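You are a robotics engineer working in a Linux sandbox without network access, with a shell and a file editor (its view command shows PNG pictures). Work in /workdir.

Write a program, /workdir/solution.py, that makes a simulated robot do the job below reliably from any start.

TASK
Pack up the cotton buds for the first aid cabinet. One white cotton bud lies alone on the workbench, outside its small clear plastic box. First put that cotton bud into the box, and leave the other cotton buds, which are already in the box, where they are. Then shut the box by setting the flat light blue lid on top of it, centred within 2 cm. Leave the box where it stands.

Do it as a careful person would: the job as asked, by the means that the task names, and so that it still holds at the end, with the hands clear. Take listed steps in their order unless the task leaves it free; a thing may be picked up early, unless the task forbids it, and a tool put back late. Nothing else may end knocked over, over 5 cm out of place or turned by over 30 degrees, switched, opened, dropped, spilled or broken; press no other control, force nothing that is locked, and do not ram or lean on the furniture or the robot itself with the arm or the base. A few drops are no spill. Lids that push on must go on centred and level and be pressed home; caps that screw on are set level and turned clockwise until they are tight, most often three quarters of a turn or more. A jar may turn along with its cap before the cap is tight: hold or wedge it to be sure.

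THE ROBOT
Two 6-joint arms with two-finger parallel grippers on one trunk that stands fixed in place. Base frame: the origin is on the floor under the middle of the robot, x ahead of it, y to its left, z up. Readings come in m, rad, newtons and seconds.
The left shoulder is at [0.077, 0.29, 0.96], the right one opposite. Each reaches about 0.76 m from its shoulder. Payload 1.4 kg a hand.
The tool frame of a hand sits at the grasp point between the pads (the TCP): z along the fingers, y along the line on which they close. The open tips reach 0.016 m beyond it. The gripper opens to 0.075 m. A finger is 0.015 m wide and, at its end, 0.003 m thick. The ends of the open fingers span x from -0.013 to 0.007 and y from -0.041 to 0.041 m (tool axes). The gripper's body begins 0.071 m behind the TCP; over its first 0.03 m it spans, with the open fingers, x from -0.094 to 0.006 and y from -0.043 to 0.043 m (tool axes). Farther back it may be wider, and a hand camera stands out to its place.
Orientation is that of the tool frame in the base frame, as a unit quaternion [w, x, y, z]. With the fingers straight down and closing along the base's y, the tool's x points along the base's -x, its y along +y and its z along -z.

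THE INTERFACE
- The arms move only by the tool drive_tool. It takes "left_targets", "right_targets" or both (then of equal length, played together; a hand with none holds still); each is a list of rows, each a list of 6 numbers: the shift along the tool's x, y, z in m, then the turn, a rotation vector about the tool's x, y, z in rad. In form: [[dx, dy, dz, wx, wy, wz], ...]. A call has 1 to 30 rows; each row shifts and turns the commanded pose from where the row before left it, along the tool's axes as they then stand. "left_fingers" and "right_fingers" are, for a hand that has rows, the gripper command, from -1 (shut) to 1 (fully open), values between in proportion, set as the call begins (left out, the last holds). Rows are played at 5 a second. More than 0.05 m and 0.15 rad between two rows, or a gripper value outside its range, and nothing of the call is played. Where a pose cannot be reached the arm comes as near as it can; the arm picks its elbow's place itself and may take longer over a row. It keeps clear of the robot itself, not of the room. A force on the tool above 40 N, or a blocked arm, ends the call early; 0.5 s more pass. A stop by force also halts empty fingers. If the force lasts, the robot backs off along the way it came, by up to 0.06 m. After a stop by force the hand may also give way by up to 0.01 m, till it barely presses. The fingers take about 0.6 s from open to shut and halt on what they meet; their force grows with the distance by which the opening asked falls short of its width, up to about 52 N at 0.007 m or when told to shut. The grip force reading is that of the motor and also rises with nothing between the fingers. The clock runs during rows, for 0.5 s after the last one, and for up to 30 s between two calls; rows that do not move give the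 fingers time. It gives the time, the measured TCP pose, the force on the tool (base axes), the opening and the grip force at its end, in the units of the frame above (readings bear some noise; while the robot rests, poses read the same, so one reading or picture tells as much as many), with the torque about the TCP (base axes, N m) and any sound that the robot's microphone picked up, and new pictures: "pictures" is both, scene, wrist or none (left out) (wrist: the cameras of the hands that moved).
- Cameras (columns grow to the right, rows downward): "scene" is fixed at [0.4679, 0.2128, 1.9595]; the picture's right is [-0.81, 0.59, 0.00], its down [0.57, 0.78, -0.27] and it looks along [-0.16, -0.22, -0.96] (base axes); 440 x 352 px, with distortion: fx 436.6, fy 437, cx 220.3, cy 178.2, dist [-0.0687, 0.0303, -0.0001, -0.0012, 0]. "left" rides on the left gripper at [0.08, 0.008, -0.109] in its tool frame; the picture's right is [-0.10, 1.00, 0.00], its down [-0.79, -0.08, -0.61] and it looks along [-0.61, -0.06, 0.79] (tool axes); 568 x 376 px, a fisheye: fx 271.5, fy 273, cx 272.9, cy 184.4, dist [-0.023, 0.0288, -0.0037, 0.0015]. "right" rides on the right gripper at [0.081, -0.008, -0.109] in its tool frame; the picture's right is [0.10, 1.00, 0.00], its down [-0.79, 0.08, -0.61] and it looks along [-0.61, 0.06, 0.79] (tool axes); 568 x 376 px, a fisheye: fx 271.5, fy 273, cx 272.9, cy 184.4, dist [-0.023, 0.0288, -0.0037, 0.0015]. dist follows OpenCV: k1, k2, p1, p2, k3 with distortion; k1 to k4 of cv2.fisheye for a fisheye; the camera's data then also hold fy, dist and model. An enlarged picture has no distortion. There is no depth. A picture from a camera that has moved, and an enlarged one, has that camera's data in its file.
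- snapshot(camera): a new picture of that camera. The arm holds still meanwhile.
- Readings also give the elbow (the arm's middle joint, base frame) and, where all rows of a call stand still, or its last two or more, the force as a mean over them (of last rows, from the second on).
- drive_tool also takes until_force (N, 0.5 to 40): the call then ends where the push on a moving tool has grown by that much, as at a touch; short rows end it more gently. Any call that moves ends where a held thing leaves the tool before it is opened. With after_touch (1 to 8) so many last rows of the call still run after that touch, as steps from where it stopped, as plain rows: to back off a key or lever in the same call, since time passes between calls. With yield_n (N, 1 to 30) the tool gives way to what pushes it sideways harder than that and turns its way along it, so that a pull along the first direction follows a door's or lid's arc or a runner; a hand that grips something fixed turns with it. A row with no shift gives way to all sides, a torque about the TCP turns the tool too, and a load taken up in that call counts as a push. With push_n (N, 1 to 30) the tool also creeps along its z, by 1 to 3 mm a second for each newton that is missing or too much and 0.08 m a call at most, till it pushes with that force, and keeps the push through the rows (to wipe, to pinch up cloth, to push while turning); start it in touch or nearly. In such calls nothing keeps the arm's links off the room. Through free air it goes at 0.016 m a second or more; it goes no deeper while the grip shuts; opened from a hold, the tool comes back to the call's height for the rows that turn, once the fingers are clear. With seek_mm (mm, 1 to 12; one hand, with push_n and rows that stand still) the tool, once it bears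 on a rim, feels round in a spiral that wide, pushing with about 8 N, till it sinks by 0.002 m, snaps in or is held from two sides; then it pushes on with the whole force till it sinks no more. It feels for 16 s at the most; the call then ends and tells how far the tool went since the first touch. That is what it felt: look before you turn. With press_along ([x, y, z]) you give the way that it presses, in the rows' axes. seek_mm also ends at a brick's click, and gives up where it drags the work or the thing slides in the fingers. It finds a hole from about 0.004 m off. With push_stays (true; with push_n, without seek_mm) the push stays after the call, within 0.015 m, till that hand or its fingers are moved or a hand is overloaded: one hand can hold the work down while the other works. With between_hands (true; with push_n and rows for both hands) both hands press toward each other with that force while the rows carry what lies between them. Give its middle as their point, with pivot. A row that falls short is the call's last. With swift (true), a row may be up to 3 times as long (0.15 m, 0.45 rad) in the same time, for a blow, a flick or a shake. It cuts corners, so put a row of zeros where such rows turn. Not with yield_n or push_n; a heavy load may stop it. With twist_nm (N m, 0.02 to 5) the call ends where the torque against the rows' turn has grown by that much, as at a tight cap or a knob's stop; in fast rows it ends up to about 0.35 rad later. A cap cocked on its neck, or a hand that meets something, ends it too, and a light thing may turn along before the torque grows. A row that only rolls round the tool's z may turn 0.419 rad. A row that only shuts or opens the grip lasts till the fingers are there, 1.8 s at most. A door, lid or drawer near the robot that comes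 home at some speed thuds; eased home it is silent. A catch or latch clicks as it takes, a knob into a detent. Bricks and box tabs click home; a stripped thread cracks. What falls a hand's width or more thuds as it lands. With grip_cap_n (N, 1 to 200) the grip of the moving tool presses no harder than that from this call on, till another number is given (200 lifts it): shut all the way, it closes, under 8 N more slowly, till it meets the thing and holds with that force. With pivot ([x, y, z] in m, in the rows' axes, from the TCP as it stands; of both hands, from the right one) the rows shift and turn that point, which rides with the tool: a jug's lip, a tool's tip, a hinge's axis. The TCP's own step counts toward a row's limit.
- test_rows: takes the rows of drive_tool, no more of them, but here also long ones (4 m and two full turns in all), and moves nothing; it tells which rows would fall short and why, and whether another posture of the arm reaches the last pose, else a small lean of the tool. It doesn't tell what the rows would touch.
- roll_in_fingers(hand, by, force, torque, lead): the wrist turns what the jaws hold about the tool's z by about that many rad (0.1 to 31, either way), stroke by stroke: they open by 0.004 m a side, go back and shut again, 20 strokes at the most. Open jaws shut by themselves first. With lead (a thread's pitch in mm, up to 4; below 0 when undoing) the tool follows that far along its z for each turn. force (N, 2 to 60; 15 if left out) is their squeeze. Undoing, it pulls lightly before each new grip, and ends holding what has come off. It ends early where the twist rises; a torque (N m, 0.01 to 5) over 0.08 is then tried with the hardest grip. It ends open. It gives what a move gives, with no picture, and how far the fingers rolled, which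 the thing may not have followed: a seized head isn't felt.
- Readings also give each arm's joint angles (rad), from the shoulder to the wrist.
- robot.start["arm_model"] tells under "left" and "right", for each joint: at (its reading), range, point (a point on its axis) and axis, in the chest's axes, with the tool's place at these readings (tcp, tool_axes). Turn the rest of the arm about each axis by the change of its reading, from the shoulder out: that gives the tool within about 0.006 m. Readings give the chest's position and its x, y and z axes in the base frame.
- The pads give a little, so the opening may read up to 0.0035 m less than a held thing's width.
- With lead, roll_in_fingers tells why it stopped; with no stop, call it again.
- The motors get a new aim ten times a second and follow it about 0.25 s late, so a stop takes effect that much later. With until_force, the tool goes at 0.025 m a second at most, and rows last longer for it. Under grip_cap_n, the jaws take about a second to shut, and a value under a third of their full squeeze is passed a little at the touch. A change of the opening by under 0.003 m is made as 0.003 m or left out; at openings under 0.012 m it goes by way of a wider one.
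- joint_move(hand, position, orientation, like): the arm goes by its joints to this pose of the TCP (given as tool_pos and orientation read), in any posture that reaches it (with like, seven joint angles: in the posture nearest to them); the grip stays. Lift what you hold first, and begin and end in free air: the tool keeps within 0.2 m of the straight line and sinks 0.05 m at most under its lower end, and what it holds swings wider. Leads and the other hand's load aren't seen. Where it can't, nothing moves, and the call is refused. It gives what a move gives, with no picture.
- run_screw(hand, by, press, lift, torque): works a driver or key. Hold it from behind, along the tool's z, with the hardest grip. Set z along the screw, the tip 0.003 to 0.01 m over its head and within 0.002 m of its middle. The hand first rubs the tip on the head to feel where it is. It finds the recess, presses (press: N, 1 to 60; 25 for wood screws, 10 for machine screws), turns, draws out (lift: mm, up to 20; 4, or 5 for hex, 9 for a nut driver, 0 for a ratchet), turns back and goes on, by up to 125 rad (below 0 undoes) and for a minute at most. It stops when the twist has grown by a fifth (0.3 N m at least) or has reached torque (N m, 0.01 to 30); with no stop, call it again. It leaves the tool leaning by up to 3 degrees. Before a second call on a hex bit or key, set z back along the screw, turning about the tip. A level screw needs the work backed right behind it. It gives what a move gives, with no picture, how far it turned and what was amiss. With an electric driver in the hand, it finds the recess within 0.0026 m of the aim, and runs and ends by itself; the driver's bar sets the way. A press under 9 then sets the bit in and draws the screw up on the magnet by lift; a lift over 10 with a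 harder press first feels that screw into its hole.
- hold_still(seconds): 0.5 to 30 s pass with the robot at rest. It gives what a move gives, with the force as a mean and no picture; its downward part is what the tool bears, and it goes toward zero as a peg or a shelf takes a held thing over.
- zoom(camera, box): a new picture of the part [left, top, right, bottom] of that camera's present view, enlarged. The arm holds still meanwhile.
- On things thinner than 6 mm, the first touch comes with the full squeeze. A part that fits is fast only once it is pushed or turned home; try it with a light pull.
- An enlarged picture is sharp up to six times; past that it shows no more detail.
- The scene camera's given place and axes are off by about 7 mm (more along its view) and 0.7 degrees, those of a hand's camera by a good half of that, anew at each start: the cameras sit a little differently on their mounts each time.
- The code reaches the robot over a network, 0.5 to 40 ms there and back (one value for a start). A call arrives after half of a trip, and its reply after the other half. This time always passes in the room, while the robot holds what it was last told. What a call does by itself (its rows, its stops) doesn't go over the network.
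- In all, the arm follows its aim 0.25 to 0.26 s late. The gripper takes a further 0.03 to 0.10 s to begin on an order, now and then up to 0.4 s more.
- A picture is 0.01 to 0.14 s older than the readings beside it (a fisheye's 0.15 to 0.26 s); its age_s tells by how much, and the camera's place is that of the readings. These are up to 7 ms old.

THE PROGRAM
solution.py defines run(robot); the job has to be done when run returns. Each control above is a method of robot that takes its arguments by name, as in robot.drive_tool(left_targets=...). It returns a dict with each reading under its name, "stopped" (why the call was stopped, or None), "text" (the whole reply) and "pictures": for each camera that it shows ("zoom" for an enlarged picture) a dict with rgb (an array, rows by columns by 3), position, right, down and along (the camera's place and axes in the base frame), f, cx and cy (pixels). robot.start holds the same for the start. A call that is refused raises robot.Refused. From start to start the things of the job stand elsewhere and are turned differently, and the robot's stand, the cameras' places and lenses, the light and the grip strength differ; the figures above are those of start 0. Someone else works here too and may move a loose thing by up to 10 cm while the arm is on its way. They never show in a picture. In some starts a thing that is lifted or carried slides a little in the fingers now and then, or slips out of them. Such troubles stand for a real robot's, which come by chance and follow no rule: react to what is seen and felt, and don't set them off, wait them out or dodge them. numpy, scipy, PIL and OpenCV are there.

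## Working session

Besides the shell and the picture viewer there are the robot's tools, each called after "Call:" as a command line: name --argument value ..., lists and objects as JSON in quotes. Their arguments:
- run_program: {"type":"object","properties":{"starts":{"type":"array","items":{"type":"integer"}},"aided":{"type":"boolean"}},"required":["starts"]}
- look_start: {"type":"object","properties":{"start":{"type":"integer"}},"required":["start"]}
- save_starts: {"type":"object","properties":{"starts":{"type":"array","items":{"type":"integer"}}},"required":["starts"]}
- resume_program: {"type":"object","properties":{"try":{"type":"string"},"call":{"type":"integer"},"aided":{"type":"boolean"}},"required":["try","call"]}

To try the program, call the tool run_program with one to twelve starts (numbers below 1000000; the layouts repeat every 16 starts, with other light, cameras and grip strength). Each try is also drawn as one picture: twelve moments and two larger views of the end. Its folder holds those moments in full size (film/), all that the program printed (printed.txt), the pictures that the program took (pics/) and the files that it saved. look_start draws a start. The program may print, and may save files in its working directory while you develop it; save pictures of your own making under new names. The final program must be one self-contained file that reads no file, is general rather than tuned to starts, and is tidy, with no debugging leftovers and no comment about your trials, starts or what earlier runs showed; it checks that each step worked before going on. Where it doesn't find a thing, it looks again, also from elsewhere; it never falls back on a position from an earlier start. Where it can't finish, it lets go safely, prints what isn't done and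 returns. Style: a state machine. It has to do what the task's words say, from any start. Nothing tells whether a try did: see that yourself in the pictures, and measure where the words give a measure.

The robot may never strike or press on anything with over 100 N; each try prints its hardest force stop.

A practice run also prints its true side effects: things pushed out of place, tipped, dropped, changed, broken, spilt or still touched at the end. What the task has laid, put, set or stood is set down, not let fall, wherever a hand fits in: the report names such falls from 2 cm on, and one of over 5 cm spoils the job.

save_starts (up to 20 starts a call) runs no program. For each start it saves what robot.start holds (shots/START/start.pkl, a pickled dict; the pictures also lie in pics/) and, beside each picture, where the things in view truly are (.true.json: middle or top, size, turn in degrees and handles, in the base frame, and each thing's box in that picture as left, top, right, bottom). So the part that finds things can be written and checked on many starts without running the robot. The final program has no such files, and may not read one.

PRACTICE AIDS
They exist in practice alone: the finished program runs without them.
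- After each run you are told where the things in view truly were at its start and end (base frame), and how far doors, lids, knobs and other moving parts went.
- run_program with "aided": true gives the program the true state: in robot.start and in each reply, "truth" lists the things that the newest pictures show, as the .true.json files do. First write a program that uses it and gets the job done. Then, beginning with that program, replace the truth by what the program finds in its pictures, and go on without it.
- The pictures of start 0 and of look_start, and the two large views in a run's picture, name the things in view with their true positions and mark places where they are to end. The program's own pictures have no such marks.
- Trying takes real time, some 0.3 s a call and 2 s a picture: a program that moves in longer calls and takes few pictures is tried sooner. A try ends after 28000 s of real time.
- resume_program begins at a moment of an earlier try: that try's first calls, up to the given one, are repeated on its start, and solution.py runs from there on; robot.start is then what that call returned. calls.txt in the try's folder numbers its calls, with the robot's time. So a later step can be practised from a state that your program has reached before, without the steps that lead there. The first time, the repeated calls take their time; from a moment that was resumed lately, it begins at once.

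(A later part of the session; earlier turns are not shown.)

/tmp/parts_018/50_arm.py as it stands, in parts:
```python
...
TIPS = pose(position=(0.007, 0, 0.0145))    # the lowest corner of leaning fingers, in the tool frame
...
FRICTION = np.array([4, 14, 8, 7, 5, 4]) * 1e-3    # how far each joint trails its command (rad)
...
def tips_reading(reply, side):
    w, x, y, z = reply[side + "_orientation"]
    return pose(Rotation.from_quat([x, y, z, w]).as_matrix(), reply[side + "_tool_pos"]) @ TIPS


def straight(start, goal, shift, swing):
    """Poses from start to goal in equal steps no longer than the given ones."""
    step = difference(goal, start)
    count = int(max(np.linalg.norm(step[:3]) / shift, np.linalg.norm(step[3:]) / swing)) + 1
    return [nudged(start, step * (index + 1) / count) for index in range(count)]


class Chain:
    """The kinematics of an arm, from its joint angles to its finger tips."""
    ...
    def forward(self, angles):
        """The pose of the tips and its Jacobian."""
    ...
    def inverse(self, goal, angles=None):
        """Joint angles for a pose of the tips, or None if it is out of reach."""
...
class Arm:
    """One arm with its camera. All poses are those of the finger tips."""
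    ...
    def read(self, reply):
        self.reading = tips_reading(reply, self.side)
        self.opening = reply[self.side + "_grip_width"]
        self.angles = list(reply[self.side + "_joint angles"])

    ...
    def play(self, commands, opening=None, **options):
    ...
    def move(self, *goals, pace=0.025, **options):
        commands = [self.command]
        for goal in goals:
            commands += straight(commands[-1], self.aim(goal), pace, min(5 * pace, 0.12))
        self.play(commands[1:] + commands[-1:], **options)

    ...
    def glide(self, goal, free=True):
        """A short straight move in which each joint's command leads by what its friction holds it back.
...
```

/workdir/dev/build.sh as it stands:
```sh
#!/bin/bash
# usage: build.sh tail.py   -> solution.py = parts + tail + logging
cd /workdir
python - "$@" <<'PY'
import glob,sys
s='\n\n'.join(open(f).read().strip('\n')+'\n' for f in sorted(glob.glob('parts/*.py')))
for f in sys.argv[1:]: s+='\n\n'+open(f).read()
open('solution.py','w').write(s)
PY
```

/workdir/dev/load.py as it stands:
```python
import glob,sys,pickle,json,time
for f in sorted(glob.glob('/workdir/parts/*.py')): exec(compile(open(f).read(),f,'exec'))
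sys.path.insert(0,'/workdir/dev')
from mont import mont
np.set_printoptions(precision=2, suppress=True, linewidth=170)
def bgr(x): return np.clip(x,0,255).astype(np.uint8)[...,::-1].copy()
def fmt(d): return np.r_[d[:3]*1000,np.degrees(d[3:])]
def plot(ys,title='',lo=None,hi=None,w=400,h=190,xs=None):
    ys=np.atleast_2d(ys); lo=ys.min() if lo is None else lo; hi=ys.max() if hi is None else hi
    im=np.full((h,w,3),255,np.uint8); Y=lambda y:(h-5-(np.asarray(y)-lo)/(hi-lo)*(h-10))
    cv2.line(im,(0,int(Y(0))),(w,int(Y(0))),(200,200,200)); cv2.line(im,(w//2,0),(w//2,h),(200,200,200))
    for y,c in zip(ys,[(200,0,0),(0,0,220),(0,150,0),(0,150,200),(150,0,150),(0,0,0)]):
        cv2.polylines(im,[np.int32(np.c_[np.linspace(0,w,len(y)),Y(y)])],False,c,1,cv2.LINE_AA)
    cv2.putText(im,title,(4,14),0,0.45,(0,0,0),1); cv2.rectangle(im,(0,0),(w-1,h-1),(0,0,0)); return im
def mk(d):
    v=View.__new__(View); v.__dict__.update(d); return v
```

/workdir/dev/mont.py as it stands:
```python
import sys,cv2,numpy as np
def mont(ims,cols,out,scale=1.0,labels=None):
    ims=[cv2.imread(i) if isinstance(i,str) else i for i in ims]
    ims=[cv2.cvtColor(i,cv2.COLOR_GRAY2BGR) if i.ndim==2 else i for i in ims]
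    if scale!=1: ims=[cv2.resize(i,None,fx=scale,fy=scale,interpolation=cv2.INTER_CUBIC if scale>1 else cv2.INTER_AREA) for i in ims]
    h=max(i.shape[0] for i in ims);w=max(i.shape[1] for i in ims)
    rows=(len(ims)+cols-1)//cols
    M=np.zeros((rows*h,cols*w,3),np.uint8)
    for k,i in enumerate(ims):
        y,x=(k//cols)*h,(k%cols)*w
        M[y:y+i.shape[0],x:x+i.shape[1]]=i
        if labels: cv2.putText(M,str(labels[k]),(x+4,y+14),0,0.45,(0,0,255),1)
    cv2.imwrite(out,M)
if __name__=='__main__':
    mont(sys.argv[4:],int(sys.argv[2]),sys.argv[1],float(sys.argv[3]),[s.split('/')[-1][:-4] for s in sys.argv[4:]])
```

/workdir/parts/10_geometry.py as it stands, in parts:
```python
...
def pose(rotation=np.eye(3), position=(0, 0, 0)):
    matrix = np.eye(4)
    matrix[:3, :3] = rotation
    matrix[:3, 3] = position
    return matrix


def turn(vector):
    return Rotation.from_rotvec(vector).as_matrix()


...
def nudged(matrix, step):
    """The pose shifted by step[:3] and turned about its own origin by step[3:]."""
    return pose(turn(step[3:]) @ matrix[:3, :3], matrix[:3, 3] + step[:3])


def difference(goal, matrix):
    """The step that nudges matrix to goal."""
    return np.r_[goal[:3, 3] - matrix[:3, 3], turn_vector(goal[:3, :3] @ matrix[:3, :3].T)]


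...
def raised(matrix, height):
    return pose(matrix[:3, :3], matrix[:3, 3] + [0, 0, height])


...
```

```bash
cd /workdir; python dev/sum.py 023; cat dev/sv.py; cat dev/t38.py; cat /tmp/g.py
```

```text
023_start1009 125 130s S pb lb S pl c h sh r S end | look>=0.71 lidmin 0.73 box []
     rim [ 0.2 0. -0. ] [ 386.71 -111.5 89.71] | grip left yaw -60 -> -90 lean 25 slide 0 | rim [ 0. -0. -0.] [ 386.75 -111.49 89.7 ] | grip left yaw -0 -> -90 lean 35 slide 0
     draws ['[ 0. 1. 29.]', '[-1. 0. 20.]']
023_start1021 129 138s S pb lb S pl c h sh r S end | look>=0.68 lidmin 0.00 box []
     rim [-0.4 -0.2 -0. ] [ 433.04 -123.81 89.68] | grip left yaw -60 -> -90 lean 30 slide 0 | rim [-0.6 -0.2 -0. ] [ 433.04 -123.79 89.65] | grip left yaw -0 -> -90 lean 35 slide 32
     draws ['[ 1. -1. 35.]', '[ 3. -4. 26.]', '[ 5. -5. 26.]', '[ 6. -3. 28.]', '[ 4. -6. 27.]', '[ 8. -8. 26.]', '[ 10. -11. 26.]']
023_start1023 113 124s S pb lb S pl c h sh r S end | look>=0.79 lidmin 0.87 box []
     rim [-0.2 0. -0. ] [ 443.91 -114.15 90. ] | grip left yaw -60 -> -90 lean 30 slide 0 | rim [-0.2 -0. -0. ] [ 443.9 -114.1 90.01] | grip left yaw 0 -> -90 lean 35 slide 0
     draws ['[ 0. 1. 28.]', '[ 1. -1. 22.]']
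023_start1018 120 132s S pb lb S pl c h sh r S end | look>=0.71 lidmin 0.90 box []
     rim [ 0. 0.2 -0. ] [ 432.88 -126.3 89.71] | grip left yaw -60 -> -90 lean 30 slide 0 | rim [ 0.2 0.2 -0. ] [ 432.9 -126.15 89.68] | grip left yaw -0 -> -90 lean 35 slide 0
     draws ['[ 0. 1. 30.]', '[ 1. 0. 20.]']
023_start1022 131 153s S pb lb S pl c h sh r S end | look>=0.63 lidmin 0.20 box []
     rim [ 0.2 -0.2 -0. ] [ 383.59 -107.8 89.95] | grip left yaw -60 -> -90 lean 25 slide 0 | rim [ 0.2 -0.2 -0. ] [ 383.6 -107.82 89.94] | grip left yaw -0 -> -90 lean 35 slide 16
     draws ['[ 1. 0. 33.]', '[ 1. -2. 28.]', '[ 2. -4. 26.]', '[ 3. -5. 33.]', '[ 3. -5. 34.]', '[ 3. -6. 34.]', '[ 3. -9. 27.]', '[ 3. -10. 26.]']
023_start1017 128 152s S pb lb S pl c h sh r S end | look>=0.63 lidmin 0.33 box []
     rim [ 0.2 -0.2 -0. ] [ 422.77 -123.87 89.3 ] | grip left yaw -61 -> -91 lean 30 slide 0 | rim [ 0.4 -0.2 -0. ] [ 422.77 -123.92 89.28] | grip left yaw -1 -> -91 lean 35 slide 0
     draws ['[-1. 0. 33.]', '[ 1. -2. 26.]', '[ 3. -3. 26.]', '[ 2. -4. 35.]', '[ 5. -8. 26.]', '[ 7. -10. 26.]']
023_start1019 152 160s S pb REC S pb lb S pl c h sh r S end | look>=0.63 lidmin 0.00 box []
     rim [ 0.2 0.2 -0. ] [ 430.98 -118.04 88.99] | grip left yaw -61 -> -91 lean 30 slide 0 | rim [ 0.2 0.2 -0. ] [ 430.98 -117.99 88.98] | grip left yaw -56 -> -91 lean 30 slide 0 | rim [-0.2 0.2 -0.34] [ 430.99 -118.11 88.66] | grip right yaw -1 -> 89 lean 35 slide 24
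     [30 22s] TROUBLE the cotton bud is no longer where it was
     draws ['[ 0. -3. 29.]', '[ 0. 0. 29.]', '[-1. 0. 21.]']
023_start1020 146 222s S LA pb REC S LA pb lb S LA pl c h sh r S end | look>=0.51 lidmin 0.83 box []
     rim [-0.27 11.76 0.34] [430.99 -78.76 90.13] | rim [-0.4 0.6 -0. ] [430.92 -78.58 89.66] | grip left yaw -60 -> -90 lean 25 slide 0 | rim [-0. 11.76 -0. ] [431.03 -78.59 89.81] | rim [-0.4 0.2 -0. ] [431.55 -78.42 89.67] | grip left yaw -52 -> -90 lean 25 slide 0 | rim [-0.2 11.71 -0. ] [431.08 -78.69 89.8 ] | rim [-0.8 0.2 -0. ] [431.11 -78.22 89.66] | grip left yaw -0 -> -90 lean 30 slide 0
     [29 39s] TROUBLE the cotton bud is no longer where it was
     draws ['[ 0. 0. 27.]', '[-1. -1. 20.]']
023_start1011 205 249s S LA S LA pb REC S LA pb lb S LA pl c h sh r S LA end | look>=0.50 lidmin 0.63 box []
     rim [-0. -0.57 -0.34] [440.32 -75.44 90.11] | rim [-0.7 0.7 -0. ] [439.56 -74.61 90.45] | rim [-0.8 0.8 -0. ] [439.58 -74.77 90.4 ] | rim [ 0.4 -0.8 -0. ] [440.07 -77.47 90.45] | rim [-0.8 0.6 -0. ] [439.24 -77.46 90.43] | rim [-0.8 0.8 -0. ] [439.05 -77.28 90.34] | grip left yaw -59 -> -90 lean 20 slide 0 | rim [ 0.4 -0.8 -0. ] [440.07 -77.46 90.44] | rim [-0.8 0.4 -0. ] [439.54 -77.49 90.46] | rim [-0.8 0.6 -0. ] [439.4 -77.55 90.46] | grip left yaw -59 -> -90 lean 25 slide 0 | rim [ 0.2 -0.8 -0. ] [440.08 -77.4 90.44] | rim [-1. 0.4 -0. ] [439.55 -77.38 90.51] | rim [-1. 0.8 -0. ] [439.24 -77.11 90.39] | grip left yaw 0 -> -90 lean 30 slide -32
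     [63 61s] TROUBLE the cotton bud is no longer where it was
     draws ['[ 0. 1. 30.]', '[ 0. 0. 20.]']
023_start1016 189 288s S LA pb REC S LA pb lb S LA pl c h sh r S end | look>=0.58 lidmin 0.03 box []
     rim [-0.2 0.2 -0. ] [ 413.17 -114.86 89.74] | grip left yaw -60 -> -90 lean 25 slide 0 | rim [-0.4 0.4 -0.34] [ 412.91 -114.91 89.42] | grip left yaw -62 -> -91 lean 25 slide 0 | rim [ 0. 0.2 -0.34] [ 410.48 -112.72 88.63] | rim [-1. 0.2 -0. ] [ 410.34 -114.49 89.04] | grip left yaw -0 -> -91 lean 35 slide 0
     [29 36s] TROUBLE the cotton bud is no longer where it was
     draws ['[ 3. 1. 34.]', '[ 7. -5. 26.]', '[12. -8. 26.]']
"""surveys of a run with the truth beside them"""
import sys,pickle,re,numpy as np
run=sys.argv[1];lo=int(sys.argv[2]) if len(sys.argv)>2 else 0;hi=int(sys.argv[3]) if len(sys.argv)>3 else 9999
L=pickle.load(open('runs/'+run+'/log.pkl','rb'));n=-1;ev=[]
for name,k,d in L:
    if name!='note': n+=1
    if name=='snapshot' and k['camera']=='scene' and 'truth' in d:
        t=d['truth'];t=t if isinstance(t,list) else t['things']
        f=lambda x:'%s y%.0f t%s'%([int(round(c*1000)) for c in x['centre']],x.get('yaw',0),x.get('tilt'))
        buds=[x for x in t if x['name']=='cotton bud' and abs(x['centre'][2]-0.784)>0.0005]
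        ev.append((n-.5,'TRUE '+'; '.join(x['name'][-4:]+' '+f(x) for x in buds+[x for x in t if x['name'] in('cotton bud box','cotton bud box lid','bandage roll')])))
for l in open('runs/'+run+'/out.txt'):
    if re.search(sys.argv[4] if len(sys.argv)>4 else r'  h |TROUBLE|== look_a|  grip|white',l):
        l=re.sub(r'\s+',' ',l).replace('array(','').replace('[ ','[');l=re.sub(r'(\.\d)\d+',r'\1',l) if '  white' not in l and ' white' not in l else l
        ev.append((int(l[1:].split()[0]),l[:260]))
for n,l in sorted(ev,key=lambda e:e[0]):
    if lo<=n<=hi: print(l)
exec(open('dev/load.py').read())
D=[]
for run in sorted(sum((glob.glob('runs/'+a) for a in sys.argv[1:]),[])):
    L=pickle.load(open(run+'/log.pkl','rb'));ch={s:Chain(L[0][2],s) for s in('left','right')};t0=t1=0
    for name,k,d in L:
        if name!='note' and 'time' in d: t0,t1=t1,d['time']
        if name=='drive_tool': kw=k;rep=d
        if name=='note' and k['tag']=='glide':
            side,r0,aim,r1,leads,kk=d;c=ch[side];q0=c.inverse(r0);qa=c.inverse(aim,q0);q1=c.inverse(r1,qa)
            if q1 is None: continue
            tr=qa-q0;w=((tr>0).astype(int),np.arange(6));lead=leads[w]*(abs(tr)>.001)
            D.append(dict(run=run[5:],side=side,free=kk.get('free',True),tr=tr,lead=lead,err=q1-qa,q=qa,J=c.forward(qa)[1],w=rep[side+'_grip_width'],rows=len(kw[side+'_targets']),t=t1,z=(r1-aim)[2,3]))
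pickle.dump(D,open('dev/glides.pkl','wb'))
import pickle,numpy as np
np.set_printoptions(precision=1,suppress=True,linewidth=170)
D=[d for d in pickle.load(open('/workdir/dev/glides.pkl','rb')) if d['free'] and d['side']=='left'];print(len(D))
tr,lead,err=(np.array([d[k] for d in D])*1e3 for k in('tr','lead','err'));run=np.array([d['run'] for d in D]);lag=lead-err;mv=np.abs(tr+err)>1.0
for j in range(4):
  for s in(-1,1):
    o=[]
    for lo,hi in((1,4),(4,8),(8,16),(16,32),(32,64),(64,999)):
        m=(tr[:,j]*s>lo)&(tr[:,j]*s<=hi)
        o.append('%3d:%5.1f±%3.1f'%(m.sum(),np.median(lag[m,j]) if m.any() else 0,lag[m,j].std() if m.any() else 0))
    m=(tr[:,j]*s>4);res=np.concatenate([lag[m&(run==r),j]-lag[m&(run==r),j].mean() for r in set(run[m])])
    print(j,s,*o,'| within %.1f total %.1f err rms %.1f'%(res.std(),lag[m,j].std(),np.sqrt((err[m,j]**2).mean())))
print('z err mm',np.std([d['z'] for d in D])*1e3)
```

```bash
cd /workdir; for s in 1017 1021 1022 1016; do echo "--- $s"; sed -n '/== hook_lid/,/== release_lid/p' runs/023_start$s/out.txt | grep -E 'glide|REL|==|look' | sed -E 's/ +/ /g; s/\[ /[/g' | cut -c1-190 | head -24; done
```

```text
--- 1017
[81 108s] == hook_lid
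[83 108s] look 0.80 off [-5.59 0.57 -4.87 1.12 -0.69 -0.09] d [0.47 1.65 -2.64 0.3 -0.54 0.66] z 39.9 w 0.0593
[83 108s] REL lid me [2.13 2.53 42.08] true [3. 2. 42.] bias [-0.87 0.53 0.08] tilt 1 box [0.43, -0.12, 0.791] -90.0 0
[84 112s] glide [-5.57 0.61 -2.48 -5.66 -7.75 -1.39] err [-3.12 2.3 -7.39 0.64 0.56 0.14]
[85 113s] glide [3.12 -2.3 7.39 -0.64 -0.56 -0.14] err [0.66 -1.29 -0.51 -0.04 -0.18 -0.08]
[87 114s] look 0.77 off [-6.17 0.47 -5.58 1.04 -0.54 -0.1 ] d [-0.58 -0.11 -0.72 -0.08 0.15 -0.01] z 36.2 w 0.0593
[87 114s] REL lid me [-3.95 2.25 38.12] true [-3. 1. 38.] bias [-0.95 1.25 0.12] tilt 10 box [0.43, -0.12, 0.791] -90.0 0
[88 116s] glide [-0.22 1.49 -7.19 0.25 -0.34 0.08] err [-0.79 1.79 -2.13 0.03 0.08 0.2 ]
[89 117s] glide [0.79 -1.79 2.13 -0.03 -0.08 -0.2 ] err [0.4 -1.89 1.71 -0.26 -0.33 -0.02]
[90 119s] glide [-0.4 1.89 -1.71 0.26 0.33 0.02] err [-2.18 1.45 -2.05 0.26 0.33 -0.04]
[91 120s] glide [2.18 -1.45 2.05 -0.26 -0.33 0.04] err [-1.01 -0.03 -0.22 -0.02 0.05 -0.13]
[93 121s] look 0.75 off [-6.29 -0.14 -5.46 1.06 -0.48 -0.2 ] d [-0.12 -0.61 0.12 0.02 0.06 -0.1 ] z 28.9 w 0.0593
[93 121s] REL lid me [-5.32 3.07 30.84] true [-5. 2. 31.] bias [-0.32 1.07 -0.16] tilt 10 box [0.43, -0.12, 0.791] -90.0 0
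[93 121s] == shut_lid
[94 123s] glide [5.28 -3.6 -0.4 0.01 -0.14 0.24] err [0.48 -1.21 2.61 -0.08 -0. 0.06]
[96 124s] look 0.75 off [-6.5 -0.15 -5.63 1.01 -0.46 0.01] d [-0.21 -0. -0.17 -0.05 0.02 0.2 ] z 30.6 w 0.0593
[96 124s] REL lid me [0.2 -1.43 32.61] true [-1. 0. 33.] bias [1.2 -1.43 -0.39] tilt 10 box [0.432, -0.122, 0.791] -90.0 0
[97 126s] glide [1.66 -1.61 -13.17 5.95 8.54 -0.15] err [-0.53 -1.35 6.17 -0.65 0.09 0.19]
[99 127s] look 0.76 off [-6.04 -0.12 -5.2 1.15 -0.71 -0.22] d [0.46 0.03 0.44 0.14 -0.25 -0.23] z 23.8 w 0.0593
[99 127s] REL lid me [2.57 -4.59 25.92] true [1. -2. 26.] bias [1.57 -2.59 -0.08] tilt 0 box [0.432, -0.123, 0.791] -90.0 0
[100 129s] glide [0.96 -0.88 -8.32 0.45 0.32 0.08] err [0.44 -0.92 8.62 -0.45 -0.32 -0.08]
[102 130s] look 0.73 off [-5.94 0.3 -5.3 1.28 -0.75 -0.29] d [0.1 0.42 -0.11 0.13 -0.04 -0.06] z 23.8 w 0.0593
[102 130s] REL lid me [4.09 -6. 25.92] true [3. -3. 26.] bias [1.09 -3. -0.08] tilt 0 box [0.432, -0.123, 0.791] -90.0 0
[103 133s] glide [0.11 -0.25 4.68 -5.56 -8.18 0.12] err [0.96 -1.76 4.66 -0.43 -0.07 -0.14]
--- 1021
[78 91s] == hook_lid
[80 92s] look 0.82 off [9.81 2.85 -10.85 1.85 -1.08 -2.34] d [6.23 2.34 -3.14 -0.39 -2.18 0.64] z 42.7 w 0.0593
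[80 92s] REL lid me [7.21 3.31 42.36] true [7. 3. 42.] bias [0.21 0.31 0.36] tilt 4 box [0.43, -0.12, 0.791] -90.0 0
[81 96s] glide [-11.84 0.27 -1.57 -2.08 -5.97 -1.12] err [-1.63 1.71 -2.1 0.39 0.27 0.13]
[82 98s] glide [1.63 -1.71 2.1 -0.39 -0.27 -0.13] err [1.29 -0.59 0.77 -0.39 -0.13 0.12]
[84 98s] look 0.82 off [7.82 1.35 -11.54 2.22 -1.3 -2.53] d [-1.99 -1.5 -0.69 0.36 -0.22 -0.2 ] z 41.1 w 0.0593
[84 98s] REL lid me [-4.89 1.8 39.46] true [-5. 2. 40.] bias [0.11 -0.2 -0.54] tilt 11 box [0.43, -0.12, 0.791] -90.0 0
[85 100s] glide [0.78 1.89 -0.01 -0.04 0.16 0.19] err [-1.5 1.55 -1.72 0.16 0.33 0.01]
[86 101s] glide [1.5 -1.55 1.72 -0.16 -0.33 -0.01] err [0.27 -0.52 0.61 -0.1 0.08 -0.02]
[88 102s] look 0.80 off [7.38 1.49 -11.72 2.11 -1.17 -2.59] d [-0.44 0.14 -0.18 -0.11 0.13 -0.06] z 41.4 w 0.0593
[88 102s] REL lid me [-4.35 3.31 39.68] true [-4. 3. 40.] bias [-0.35 0.31 -0.32] tilt 10 box [0.43, -0.12, 0.791] -90.0 0
[89 104s] glide [0.14 0.38 -8.83 0.14 -0.06 0.02] err [-0.32 -0.2 0.5 0.21 0.34 -0.16]
[91 105s] look 0.78 off [7.71 1.83 -11.48 2.28 -1.3 -2.61] d [0.33 0.34 0.24 0.17 -0.13 -0.01] z 33.2 w 0.0593
[91 105s] REL lid me [-4.03 3.78 31.77] true [-4. 3. 32.] bias [-0.03 0.78 -0.23] tilt 10 box [0.43, -0.12, 0.791] -90.0 0
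[91 105s] == shut_lid
[92 107s] glide [4.11 -4.33 -1.1 -0.38 -0.21 0.2 ] err [2.04 -1.77 4.87 -0.43 -0.23 0.14]
[94 108s] look 0.80 off [7.45 0.81 -11.27 2.28 -1.33 -2.71] d [-0.27 -1.01 0.21 -0. -0.03 -0.1 ] z 37.0 w 0.0593
[94 108s] REL lid me [1.5 -3.3 35.08] true [1. -1. 35.] bias [0.5 -2.3 0.08] tilt 11 box [0.431, -0.122, 0.791] -90.0 0
[95 111s] glide [2.07 -1.84 -19.3 6.21 8.84 -0.07] err [0.21 -0.12 6.62 -0.47 -0.01 0.15]
[97 112s] look 0.76 off [7.68 0.75 -10.96 1.79 -0.95 -2.77] d [0.23 -0.06 0.31 -0.49 0.38 -0.06] z 24.8 w 0.0593
[97 112s] REL lid me [4.49 -5.81 26.22] true [3. -4. 26.] bias [1.49 -1.81 0.22] tilt 1 box [0.431, -0.122, 0.791] -90.0 0
[98 113s] glide [0.71 -1. -9.16 0.89 -0.27 -0.12] err [0.89 -1.35 8.55 -0.75 -0.13 -0.1 ]
[100 114s] look 0.76 off [8.91 2.45 -10.99 1.77 -1.02 -2.63] d [1.23 1.7 -0.03 -0.02 -0.07 0.13] z 23.9 w 0.0593
[100 114s] REL lid me [7.11 -6.6 25.76] true [5. -5. 26.] bias [2.11 -1.6 -0.24] tilt 0 box [0.432, -0.122, 0.791] -90.0 0
--- 1022
[78 104s] == hook_lid
[80 105s] look 0.79 off [2.5 1.72 8.02 -1.08 -4.07 0.46] d [-0.21 -3.19 -4.15 -1.04 -0.52 0.64] z 40.7 w 0.0592
[80 105s] REL lid me [1.41 -1.6 42.25] true [2. -2. 42.] bias [-0.59 0.4 0.25] tilt 1 box [0.38, -0.12, 0.791] -90.0 0
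[81 108s] glide [1.82 4.88 -1.5 -4.67 9.65 -0.9 ] err [1.23 0. -1.78 0.18 0.05 0.34]
[83 109s] look 0.78 off [1.23 1.51 5.29 -0.32 -4.71 0.06] d [-1.27 -0.21 -2.74 0.76 -0.63 -0.4 ] z 34.8 w 0.0592
[83 109s] REL lid me [4.28 3.42 35.23] true [4. 3. 36.] bias [0.28 0.42 -0.77] tilt 10 box [0.38, -0.12, 0.791] -90.0 0
[84 111s] glide [-0.08 0.18 4.48 -0.91 0.4 -0.09] err [-0.22 -0.34 -3.26 -0.07 0.32 -0.05]
[85 112s] glide [0.22 0.34 3.26 0.07 -0.32 0.05] err [-0.44 0.32 -2.67 0.16 0.41 -0.09]
[86 114s] glide [0.44 -0.32 2.67 -0.16 -0.41 0.09] err [0.17 0.9 -1.29 0.12 0.05 0.13]
[88 114s] look 0.75 off [1.12 1.44 5.52 -0.5 -4.5 0.12] d [-0.11 -0.07 0.24 -0.19 0.21 0.06] z 38.4 w 0.0592
[88 114s] REL lid me [4.19 4.52 38.56] true [4. 4. 39.] bias [0.19 0.52 -0.44] tilt 11 box [0.38, -0.12, 0.791] -90.0 0
[89 116s] glide [0.02 -0.86 -7.64 0.07 -0.31 -0.2 ] err [0.18 -0.23 0.82 -0.05 -0.15 -0.07]
[91 117s] look 0.77 off [2.07 1.9 5.58 -0.44 -4.45 0.23] d [0.95 0.46 0.06 0.06 0.04 0.11] z 31.5 w 0.0592
[91 117s] REL lid me [5.66 3.96 31.7 ] true [6. 3. 32.] bias [-0.34 0.96 -0.3 ] tilt 10 box [0.38, -0.12, 0.791] -90.0 0
[91 117s] == shut_lid
[92 119s] glide [-5.65 -4.49 -1.25 -0.04 0.16 -0.08] err [1.25 0.15 1.76 -0.12 -0.17 0.09]
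[94 120s] look 0.73 off [1.62 1.46 5.94 -0.52 -4.49 0.42] d [-0.45 -0.45 0.36 -0.07 -0.04 0.19] z 32.5 w 0.0592
[94 120s] REL lid me [0.28 -1.07 32.62] true [1. 0. 33.] bias [-0.72 -1.07 -0.38] tilt 10 box [0.379, -0.121, 0.791] -90.0 0
[95 123s] glide [-2.11 -1.54 -14.73 5.92 -8.33 -0.18] err [1.62 -1.98 6.77 -0.45 -0.3 -0.19]
[97 124s] look 0.75 off [1.63 0.85 8.1 -0.88 -4.15 0.17] d [0.01 -0.61 2.16 -0.37 0.34 -0.26] z 26.3 w 0.0592
[97 124s] REL lid me [-0.1 -5.21 27.87] true [1. -2. 28.] bias [-1.1 -3.21 -0.13] tilt 1 box [0.379, -0.123, 0.791] -91.0 0
[98 126s] glide [-2.2 -1.17 -10.52 0.88 -0.26 0.46] err [2.94 -1.55 8.4 -0.63 -0.13 0.19]
[100 126s] look 0.74 off [2.75 1.7 7.84 -0.85 -4.08 0.45] d [1.13 0.85 -0.26 0.04 0.07 0.29] z 23.8 w 0.0592
[100 126s] REL lid me [1.51 -7.22 25.57] true [2. -4. 26.] bias [-0.49 -3.22 -0.43] tilt 0 box [0.379, -0.123, 0.791] -91.0 0
--- 1016
[153 255s] == hook_lid
[155 256s] look 0.76 off [-10.04 11.99 -10.34 1.5 -1.44 -2.09] d [6.26 0.48 -1.6 -1.6 -2.23 0.37] z 43.9 w 0.0593
[155 256s] REL lid me [7.91 3.41 45.55] true [9. 5. 45.] bias [-1.09 -1.59 0.55] tilt 3 box [0.427, -0.12, 0.791] -91.0 0
[156 261s] glide [-11.53 -0.03 -6.08 -4.1 -5.79 -0.82] err [-1.2 1.94 -2.65 0.29 0.36 -0.03]
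[157 262s] glide [1.2 -1.94 2.65 -0.29 -0.36 0.03] err [2.16 -2.38 4.65 -0.53 -0.57 -0.11]
[158 263s] glide [-2.16 2.38 -4.65 0.53 0.57 0.11] err [1.16 0.07 1.49 0.01 -0.19 0.06]
[160 264s] look 0.75 off [-10.2 11.46 -11.32 1.94 -1.72 -2.04] d [-0.16 -0.53 -0.98 0.44 -0.28 0.04] z 38.5 w 0.0593
[160 264s] REL lid me [-3.5 3.02 40.07] true [-2. 5. 40.] bias [-1.5 -1.98 0.07] tilt 10 box [0.427, -0.12, 0.791] -91.0 0
[161 266s] glide [-0.69 0.71 -9.14 -0.33 0.35 -0.07] err [-0.45 1.09 1.12 0.35 0.16 0.06]
[163 267s] look 0.77 off [-11.11 10.79 -11.19 1.95 -1.78 -2.16] d [-0.91 -0.67 0.13 0.01 -0.06 -0.11] z 30.6 w 0.0593
[163 267s] REL lid me [-5.5 4.26 32.19] true [-4. 6. 32.] bias [-1.5 -1.74 0.19] tilt 10 box [0.427, -0.12, 0.791] -91.0 0
[163 267s] == shut_lid
[164 269s] glide [5.46 -4.82 -1.75 -0.37 -0.25 0.04] err [3.3 -2.94 4.25 -0.62 -0.34 -0.17]
[166 270s] look 0.77 off [-10.49 11.15 -11.25 1.98 -1.75 -1.86] d [0.61 0.36 -0.05 0.03 0.03 0.3 ] z 33.1 w 0.0593
[166 270s] REL lid me [3.88 -3.29 34.63] true [3. 1. 34.] bias [0.88 -4.29 0.63] tilt 11 box [0.429, -0.122, 0.791] -92.0 0
[167 273s] glide [1.76 -1.71 -15.05 6.14 8.74 -0.16] err [3.07 -2.88 6.13 -0.62 -0.76 -0.31]
[169 274s] look 0.70 off [-10.46 10.77 -10.98 1.62 -1.51 -2.16] d [0.03 -0.38 0.27 -0.36 0.24 -0.3 ] z 24.4 w 0.0593
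[169 274s] REL lid me [9.29 -8.31 26.22] true [7. -5. 26.] bias [2.29 -3.31 0.22] tilt 1 box [0.43, -0.122, 0.791] -92.0 0
[170 276s] glide [1.45 -0.61 -8.62 0.82 0.78 0.68] err [3.65 -3.17 8.62 -0.75 -0.67 -0.04]
[172 276s] look 0.72 off [-10.23 10.2 -11.28 1.79 -1.42 -1.88] d [0.23 -0.57 -0.3 0.17 0.1 0.28] z 24.0 w 0.0593
[172 276s] REL lid me [14.77 -12.81 25.69] true [12. -8. 26.] bias [2.77 -4.81 -0.31] tilt 1 box [0.43, -0.122, 0.791] -92.0 0
[172 276s] == release_lid
```

```bash
cd /workdir; cp solution.py /tmp/solution_023.py; rm -rf /tmp/parts_023; cp -r parts /tmp/parts_023; ls dev | tr '\n' ' '; cat dev/load.py; sed -n 80,90p runs/023_start1017/calls.txt | cut -c1-150
cat > solution.py <<'EOF'
import numpy as np, pickle
from scipy.spatial.transform import Rotation
def run(robot):
    log=[]
    w,x,y,z=robot.start["left_orientation"];R=Rotation.from_quat([x,y,z,w]).as_matrix()
    def go(d,n=1,still=0):
        rows=[[*(R.T@np.array(d)).tolist(),0,0,0]]*n+[[0]*6]*still
        r=robot.drive_tool(left_targets=rows)
        log.append((rows,{k:v for k,v in r.items() if k.startswith('left') or k=='time'}))
    go((0,0,0.01),4)
    rad=np.array([0.65,-0.76,0]);up=np.array([0,0,1.]);tan=np.array([0.76,0.65,0])
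    for d,n in((-rad,16),(rad,28),(-rad,28),(rad,16),(up,22),(-up,22),(tan,12),(-tan,12)):
        for i in range(n): go(d*0.0015)
    pickle.dump(log,open('probe.pkl','wb'))
EOF
```

```text
box.pkl buds.pkl build.sh cands.pkl cr.py ed.py gl.py glides.pkl load.py mont.py old.py old_lidfit.py pb2.py probe_base.py probe_creep.py probe_lid.py rim.py rims.pkl scenes.pkl scenes.py stands.pkl sum.py sv.py t1.py t10.py t11.pkl t11.py t12.py t13.py t14.py t15.py t16.py t17.py t18.py t19.py t2.py t20.py t21.py t22.py t23.py t24.py t25.py t26.py t27.py t28.py t29.py t3.py t30.py t31.py t32.py t33.py t34.py t35.py t35s.py t36.py t37.py t38.py t4.py t5.py t6.py t7.py t8.py t9.py t_lid.py tail_dev.py tail_drop.py tail_log.py tail_survey.py views.py import glob,sys,pickle,json,time
for f in sorted(glob.glob('/workdir/parts/*.py')): exec(compile(open(f).read(),f,'exec'))
sys.path.insert(0,'/workdir/dev')
from mont import mont
np.set_printoptions(precision=2, suppress=True, linewidth=170)
def bgr(x): return np.clip(x,0,255).astype(np.uint8)[...,::-1].copy()
def fmt(d): return np.r_[d[:3]*1000,np.degrees(d[3:])]
def plot(ys,title='',lo=None,hi=None,w=400,h=190,xs=None):
    ys=np.atleast_2d(ys); lo=ys.min() if lo is None else lo; hi=ys.max() if hi is None else hi
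    im=np.full((h,w,3),255,np.uint8); Y=lambda y:(h-5-(np.asarray(y)-lo)/(hi-lo)*(h-10))
    cv2.line(im,(0,int(Y(0))),(w,int(Y(0))),(200,200,200)); cv2.line(im,(w//2,0),(w//2,h),(200,200,200))
    for y,c in zip(ys,[(200,0,0),(0,0,220),(0,150,0),(0,150,200),(150,0,150),(0,0,0)]):
        cv2.polylines(im,[np.int32(np.c_[np.linspace(0,w,len(y)),Y(y)])],False,c,1,cv2.LINE_AA)
    cv2.putText(im,title,(4,14),0,0.45,(0,0,0),1); cv2.rectangle(im,(0,0),(w-1,h-1),(0,0,0)); return im
def mk(d):
    v=View.__new__(View); v.__dict__.update(d); return v
80 99.5 s snapshot
81 107.7 s drive_tool
82 108.4 s drive_tool
83 108.4 s snapshot
84 111.7 s drive_tool
85 113.2 s drive_tool
86 113.9 s drive_tool
87 113.9 s snapshot
88 115.9 s drive_tool
89 117.2 s drive_tool
90 118.6 s drive_tool
```

Call:
resume_program --try "023_start1017" --call 85 --aided true

```text
start 1017: the program ran to its end; ended at 228 s after 157 calls; force stops 0; side effects: aid bud lid is still touched; picture: runs/024_start1017/film.png
truly, at the start (base frame, m): cotton bud middle [0.42, 0.1, 0.782], turned -60.0 degrees; cotton bud box middle [0.43, -0.12, 0.791], turned -90.0 degrees; cotton bud box lid middle [0.505, 0.04, 0.784], turned 0.0 degrees; cotton bud middle [0.409, -0.12, 0.784], turned -90.0 degrees; cotton bud middle [0.415, -0.122, 0.784], turned -90.0 degrees; cotton bud middle [0.421, -0.118, 0.784], turned -90.0 degrees; cotton bud middle [0.433, -0.121, 0.784], turned -90.0 degrees; cotton bud middle [0.439, -0.118, 0.784], turned -90.0 degrees; cotton bud middle [0.445, -0.122, 0.784], turned -90.0 degrees; cotton bud middle [0.451, -0.119, 0.784], turned -90.0 degrees; bandage roll middle [0.54, -0.135, 0.805]; spare shelf middle [0.43, 0.63, 0.789], turned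 -89.0 degrees; bandage roll middle [0.53, -0.06, 0.805]; wax tin middle [0.52, 0.3, 0.797], turned -90.0 degrees; lid middle [0.65, -0.08, 0.87], turned -90.0 degrees; wax applicator middle [0.49, 0.17, 0.807], turned -90.0 degrees
truly, at the end (base frame, m): cotton bud middle [0.426, -0.121, 0.784], turned -91.0 degrees; cotton bud box middle [0.43, -0.12, 0.791], turned -90.0 degrees; cotton bud box lid middle [0.426, -0.116, 0.86], turned -91.0 degrees; cotton bud middle [0.421, -0.118, 0.784], turned -90.0 degrees; cotton bud middle [0.433, -0.121, 0.784], turned -90.0 degrees; cotton bud middle [0.415, -0.122, 0.784], turned -90.0 degrees; cotton bud middle [0.439, -0.118, 0.784], turned -90.0 degrees; cotton bud middle [0.409, -0.12, 0.784], turned -90.0 degrees; cotton bud middle [0.445, -0.122, 0.784], turned -90.0 degrees; cotton bud middle [0.451, -0.119, 0.784], turned -90.0 degrees; bandage roll middle [0.53, -0.06, 0.805]; bandage roll middle [0.54, -0.135, 0.805]; lid middle [0.65, -0.08, 0.87], turned -90.0 degrees; pill bottle middle [0.65, -0.08, 0.828], turned -90.0 degrees; antiseptic tube middle [0.67, 0.01, 0.836], turned -90.0 degrees; wax applicator middle [0.49, 0.17, 0.807], turned -90.0 degrees
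```

```bash
cd /workdir; sed -n 1,40p dev/probe_creep.py | cut -c1-200
```

```text
import pickle
W=np.array([1,1,1,.1,.1,.1])
def joints(arm): return np.array(arm.angles)[[0,1,3,4,5,6]]
def glide2(arm,goal,fr,dead,hold):
    q=arm.chain.inverse(arm.reading,joints(arm));J=arm.chain.forward(q)[1]*W[:,None]
    e=difference(goal,arm.reading)*W
    travel=np.linalg.solve(J.T@J+0.02**2*np.eye(6),J.T@e)
    lead=fr*np.sign(travel)*(np.abs(travel)>dead)
    step=arm.chain.forward(q)[1]@lead
    cs=[nudged(p,step) for p in straight(arm.reading,goal,0.006,0.03)]
    arm.play(cs+cs[-1:]*hold[0]+[goal]*hold[1])
    return travel,lead,joints(arm)-q
def run(robot):
    rng=np.random.default_rng(0);log=[]
    arm=Arm(robot,'left');other=Arm(robot,'right');other.move(pose(hand_rotation(0,.3),(0.27,-.47,1.0)),pace=.04)
    for place,lean in (((0.425,-0.127,0.85),35),((0.38,-0.07,0.85),35)):
      base=pose(hand_rotation(-np.pi/2,np.radians(lean)),place)
      arm.move(nudged(base,np.array([-.03,.08,.04,0,0,0])),base,pace=.03);arm.rest_at(base)
      goals=[nudged(base,np.r_[rng.uniform(-1,1,3)*(.004,.004,.008),rng.normal(0,.01,3)]) for _ in range(8)]
      F2=np.array([3,13,6,5,4,4])*1e-3
      for method in 'ACDE':
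        for g in goals:
            for it in range(3):
                q0=joints(arm)
                if method=='A': arm.glide(g);x=()
                elif method=='C': x=glide2(arm,g,F2,0.002,(2,1))
                elif method=='D': x=glide2(arm,g,F2,0.002,(1,0))
                elif method=='E': x=glide2(arm,g,F2*.75,0.003,(4,1))
                e=difference(arm.reading,g)
                log.append((place,method,it,e,x,arm.command,joints(arm),q0))
    pickle.dump(log,open('log.pkl','wb'))
```

```bash
cd /workdir; cp /tmp/solution_023.py solution.py; cat > dev/t39.py <<'EOF'
exec(open('dev/load.py').read())
L=pickle.load(open('runs/023_start1017/log.pkl','rb'));c=Chain(L[0][2],'left');n=-1
for name,k,d in L:
    if name!='note': n+=1
    if n==85 and name=='note' and k['tag']=='glide': cmd=d[2]
P=pickle.load(open('runs/024_start1017/probe.pkl','rb'));Q=[];R=[];E=[]
for rows,r in P:
    for row in rows: cmd=cmd@np.linalg.inv(TIPS)@pose(turn(row[3:]),row[:3])@TIPS
    qc=c.inverse(cmd);qr=c.inverse(tips_reading(r,'left'),qc);Q.append(qc);R.append(qr);E.append((tips_reading(r,'left')-cmd)[:3,3])
Q,R,E=map(np.array,(Q,R,E));A=np.array([np.array(r['left_joint angles'])[[0,1,3,4,5,6]] for _,r in P])
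print('reading vs angles',((R-A)*1e3).std(axis=0))
ims=[plot([(Q[:,j]-Q[:,j].mean())*1e3,(R[:,j]-Q[:,j].mean())*1e3],'j%d cmd/read'%j,w=620,h=170) for j in range(4)]+[plot([(Q-R)[:,j]*1e3],'j%d lag +-25'%j,-25,25,w=620,h=170) for j in range(4)]
cv2.imwrite('/tmp/a.png',np.hstack([np.vstack(ims[:4]),np.vstack(ims[4:])]))
np.set_printoptions(precision=1)
for j in range(4): print(j,((Q-R)[17:73,j]*1e3).round(0).astype(int).tolist())
EOF
python dev/t39.py
```

```text
reading vs angles [0.77 1.06 1.95 2.1  1.06 1.09]
0 [-2, -1, -1, -1, -3, -1, -1, 0, -1, -1, -1, -1, -1, -1, -1, 2, 1, 0, 0, 1, 1, 0, 1, 1, 1, 1, 2, 1, 1, 1, 1, 1, 0, 1, -1, 0, -1, 0, -1, -1, 0, -1, -2, -2, -2, -1, -1, 0, -1, -1, -3, -1, -2, -3, -4, -2]
1 [-10, -3, 1, 8, 13, 18, 18, 19, 17, 14, 15, 12, 15, 13, 16, 13, 14, 13, 12, 13, 14, 17, 12, 14, 13, 12, 15, 14, 8, 1, -4, -12, -13, -19, -21, -15, -21, -17, -22, -15, -13, -13, -18, -15, -13, -14, -17, -11, -13, -12, -14, -14, -16, -14, -15, -14]
2 [-8, -19, -16, -18, -18, -16, -19, -23, -16, -12, -11, -14, -21, -17, -17, -14, -20, -17, -16, -16, -14, -20, -12, -12, -10, -9, -14, -12, 1, 2, 3, -1, -2, 7, 9, -5, 7, 0, 10, -6, -10, -5, 0, -1, -4, -3, 2, -6, -3, -2, -2, 4, 2, 2, 2, 1]
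3 [0, 6, 5, 9, 12, 9, 12, 14, 10, 9, 7, 15, 18, 16, 13, 11, 19, 14, 17, 16, 13, 17, 13, 11, 10, 10, 11, 10, 4, 1, -1, -3, 0, -8, -7, 3, -5, 2, -8, 4, 6, 2, -1, 2, 1, 1, -4, -2, -4, -3, -1, -6, -5, -4, -3, -5]
```

View /tmp/a.png

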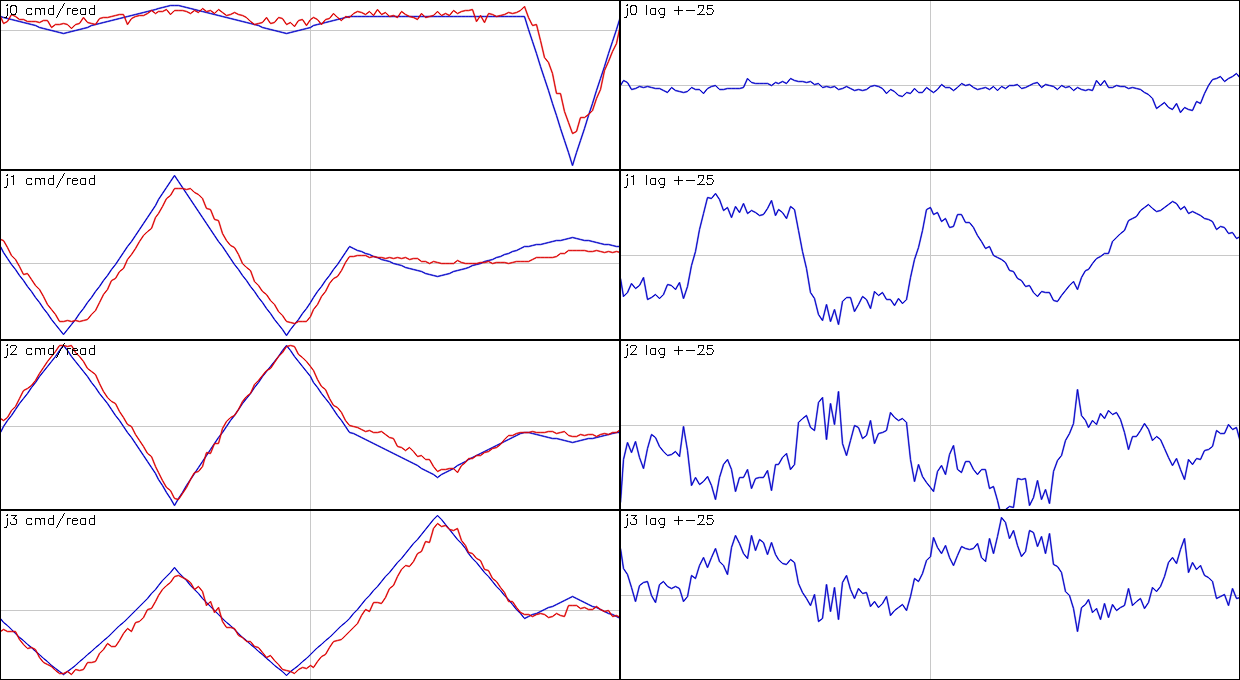

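```bash
cd /workdir; cat >> dev/t39.py <<'EOF'
rad=np.array([0.65,-0.76,0]);tan=np.array([0.76,0.65,0])
EA=np.array([(c.forward(a)[0]-c.forward(q)[0])[:3,3] for a,q in zip(A,Q)]);EA-=(EA-E).mean(axis=0)
ims=[plot([(Q-A)[:,j]*1e3],'j%d lag by angles +-25'%j,-25,25,w=620,h=170) for j in range(4)]+[plot([E@d*1e3,EA@d*1e3],n+' +-12',-12,12,w=620,h=170) for n,d in(('rad',rad),('tan',tan),('z',np.array([0,0,1])))]+[plot([(Q-A)[:,j]*1e3 for j in(4,5)],'j4 5',-25,25,w=620,h=170)]
cv2.imwrite('/tmp/a.png',np.hstack([np.vstack(ims[:4]),np.vstack(ims[4:])]))
print(c.forward(Q[30])[1][:3]*1e3);print(Q[30],A[30],np.c_[rad,tan,[0,0,1]].T@c.forward(Q[30])[1][:3]*1e3)
print('z',(E[17:73,2]*1e3).round(1).tolist())
EOF
python dev/t39.py | tail -8
```

```text
3 [0, 6, 5, 9, 12, 9, 12, 14, 10, 9, 7, 15, 18, 16, 13, 11, 19, 14, 17, 16, 13, 17, 13, 11, 10, 10, 11, 10, 4, 1, -1, -3, 0, -8, -7, 3, -5, 2, -8, 4, 6, 2, -1, 2, 1, 1, -4, -2, -4, -3, -1, -6, -5, -4, -3, -5]
[[-419.5  -70.4 -211.9 -161.2  143.6  -50.4]
 [-363.4   69.6  209.5  159.4  109.3    0.1]
 [  -0.  -533.4 -359.9 -117.9  -34.5   -6.9]]
[ 0.8  0.7  1.4  0.4  1.2 -0.7] [ 0.8  0.7  1.4  0.4  1.2 -0.7] [[   3.5  -98.7 -297.  -226.    10.2  -32.9]
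 [-555.    -8.3  -24.9  -18.9  180.2  -38.3]
 [   0.  -533.4 -359.9 -117.9  -34.5   -6.9]]
z [-8.0, -7.9, -4.7, -1.4, 1.8, 4.6, 3.8, 3.4, 4.3, 3.9, 4.7, 3.0, 2.7, 3.0, 4.2, 3.2, 2.5, 2.7, 2.8, 3.0, 4.3, 3.9, 3.9, 4.7, 4.8, 4.3, 4.7, 4.6, 5.0, 1.4, -1.5, -7.1, -7.9, -8.5, -8.9, -9.6, -9.4, -8.8, -8.8, -9.4, -9.7, -8.6, -9.5, -8.2, -8.3, -8.3, -8.6, -8.1, -8.0, -7.3, -8.0, -6.7, -7.9, -7.1, -7.5, -7.5]
```

View /tmp/a.png

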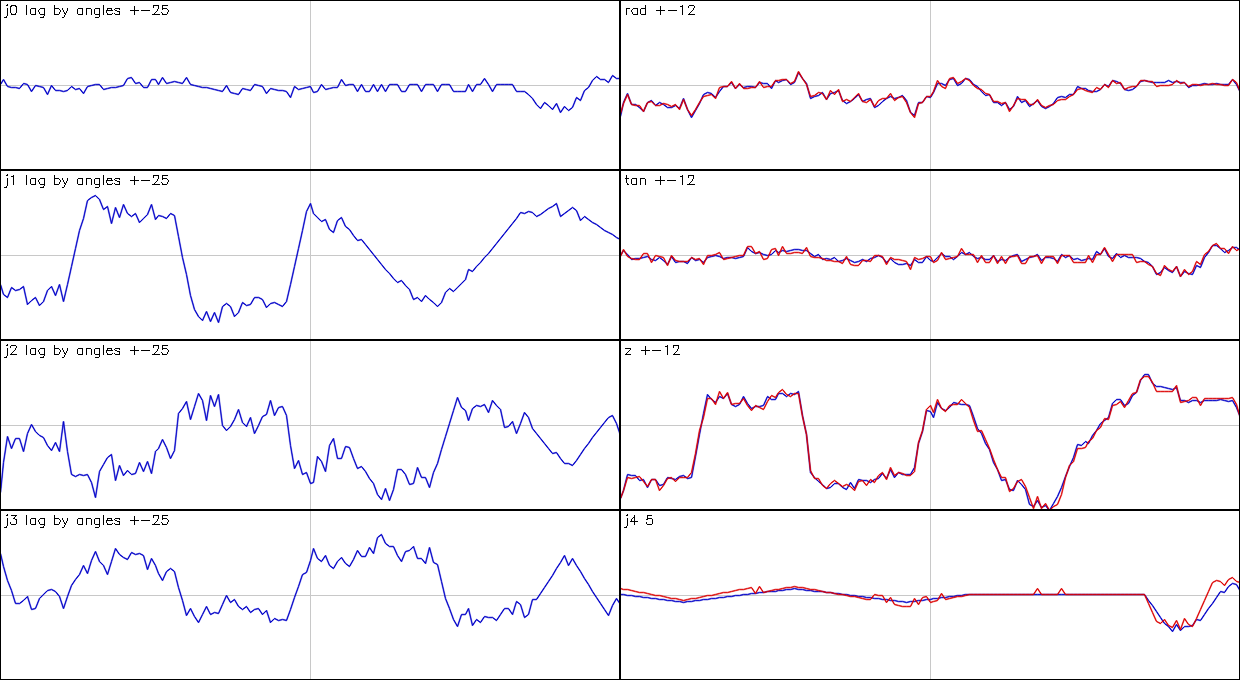

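```bash
cd /workdir; cat > dev/probe_draw.py <<'EOF'
import pickle
def creep(arm,goal,under,gain,step,log):
    way=[arm.chain.inverse(arm.reading)]
    for p in straight(arm.reading,goal,step,0.02): way.append(arm.chain.inverse(p,way[-1]))
    travel=way[-1]-way[0];moving,which=np.abs(travel)>0.002,((travel>0).astype(int),np.arange(6))
    lead=L0[which]*moving*under;errs=[]
    for q in way[1:]:
        arm.play([arm.chain.forward(q+lead)[0]])
        lead=lead+gain*np.clip(q-arm.chain.inverse(arm.reading,q),-FRICTION,FRICTION)
        errs.append(difference(arm.reading,arm.chain.forward(q)[0]))
    log.append(np.array(errs))
L0=np.array([[-5.7,-19,-11,-6.5,-5,-4],[5.7,14,4.5,7.5,5,4]])*1e-3
def run(robot):
    start,cmd=pickle.load(open('/workdir/dev/st1017.pkl','rb')) if False else pickle.loads(BLOB)
    now=robot.start;robot.start=start
    arm=Arm(robot,'left');arm.read(now);arm.command=cmd
    rng=np.random.default_rng(1);out={}
    base=raised(cmd,0.03)
    for trial in range(10):
      jig=np.r_[rng.uniform(-1,1,3)*(.012,.012,.006),rng.normal(0,.02,3)];pre=np.r_[rng.uniform(-1,1,3)*(.006,.006,.004),rng.normal(0,.02,3)]
      top=nudged(base,jig);d=np.array([(1,-1,0),(-1,-1,0)][trial%2])*0.005
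      low=raised(top,-0.009);end=pose(low[:3,:3],low[:3,3]+d)
      for m,par in(('A',None),('B',(1,.7,.0016)),('C',(.8,.9,.0016)),('D',(1,.5,.0011))):
        arm.move(nudged(top,pre),pace=0.01);arm.glide(top);log=[]
        for g in(low,end):
            if par: creep(arm,g,*par,log)
            else: arm.glide(g,free=g is low);log.append(difference(arm.reading,g)[None])
        out.setdefault(m,[]).append(log)
    pickle.dump(out,open('probe.pkl','wb'))
EOF
cat > /tmp/mk.py <<'EOF'
import pickle,sys
L=pickle.load(open('/workdir/runs/023_start1017/log.pkl','rb'));n=-1
for name,k,d in L:
    if name!='note': n+=1
    if n==85 and name=='note' and k['tag']=='glide': cmd=d[2]
st={k:v for k,v in L[0][2].items() if k not in('pictures','truth','text')}
open('/tmp/blob.py','w').write('BLOB=%r\n'%pickle.dumps((st,cmd)))
EOF
python /tmp/mk.py; dev/build.sh /tmp/blob.py dev/probe_draw.py; python -c "import solution"
```

```text
(no output)
```

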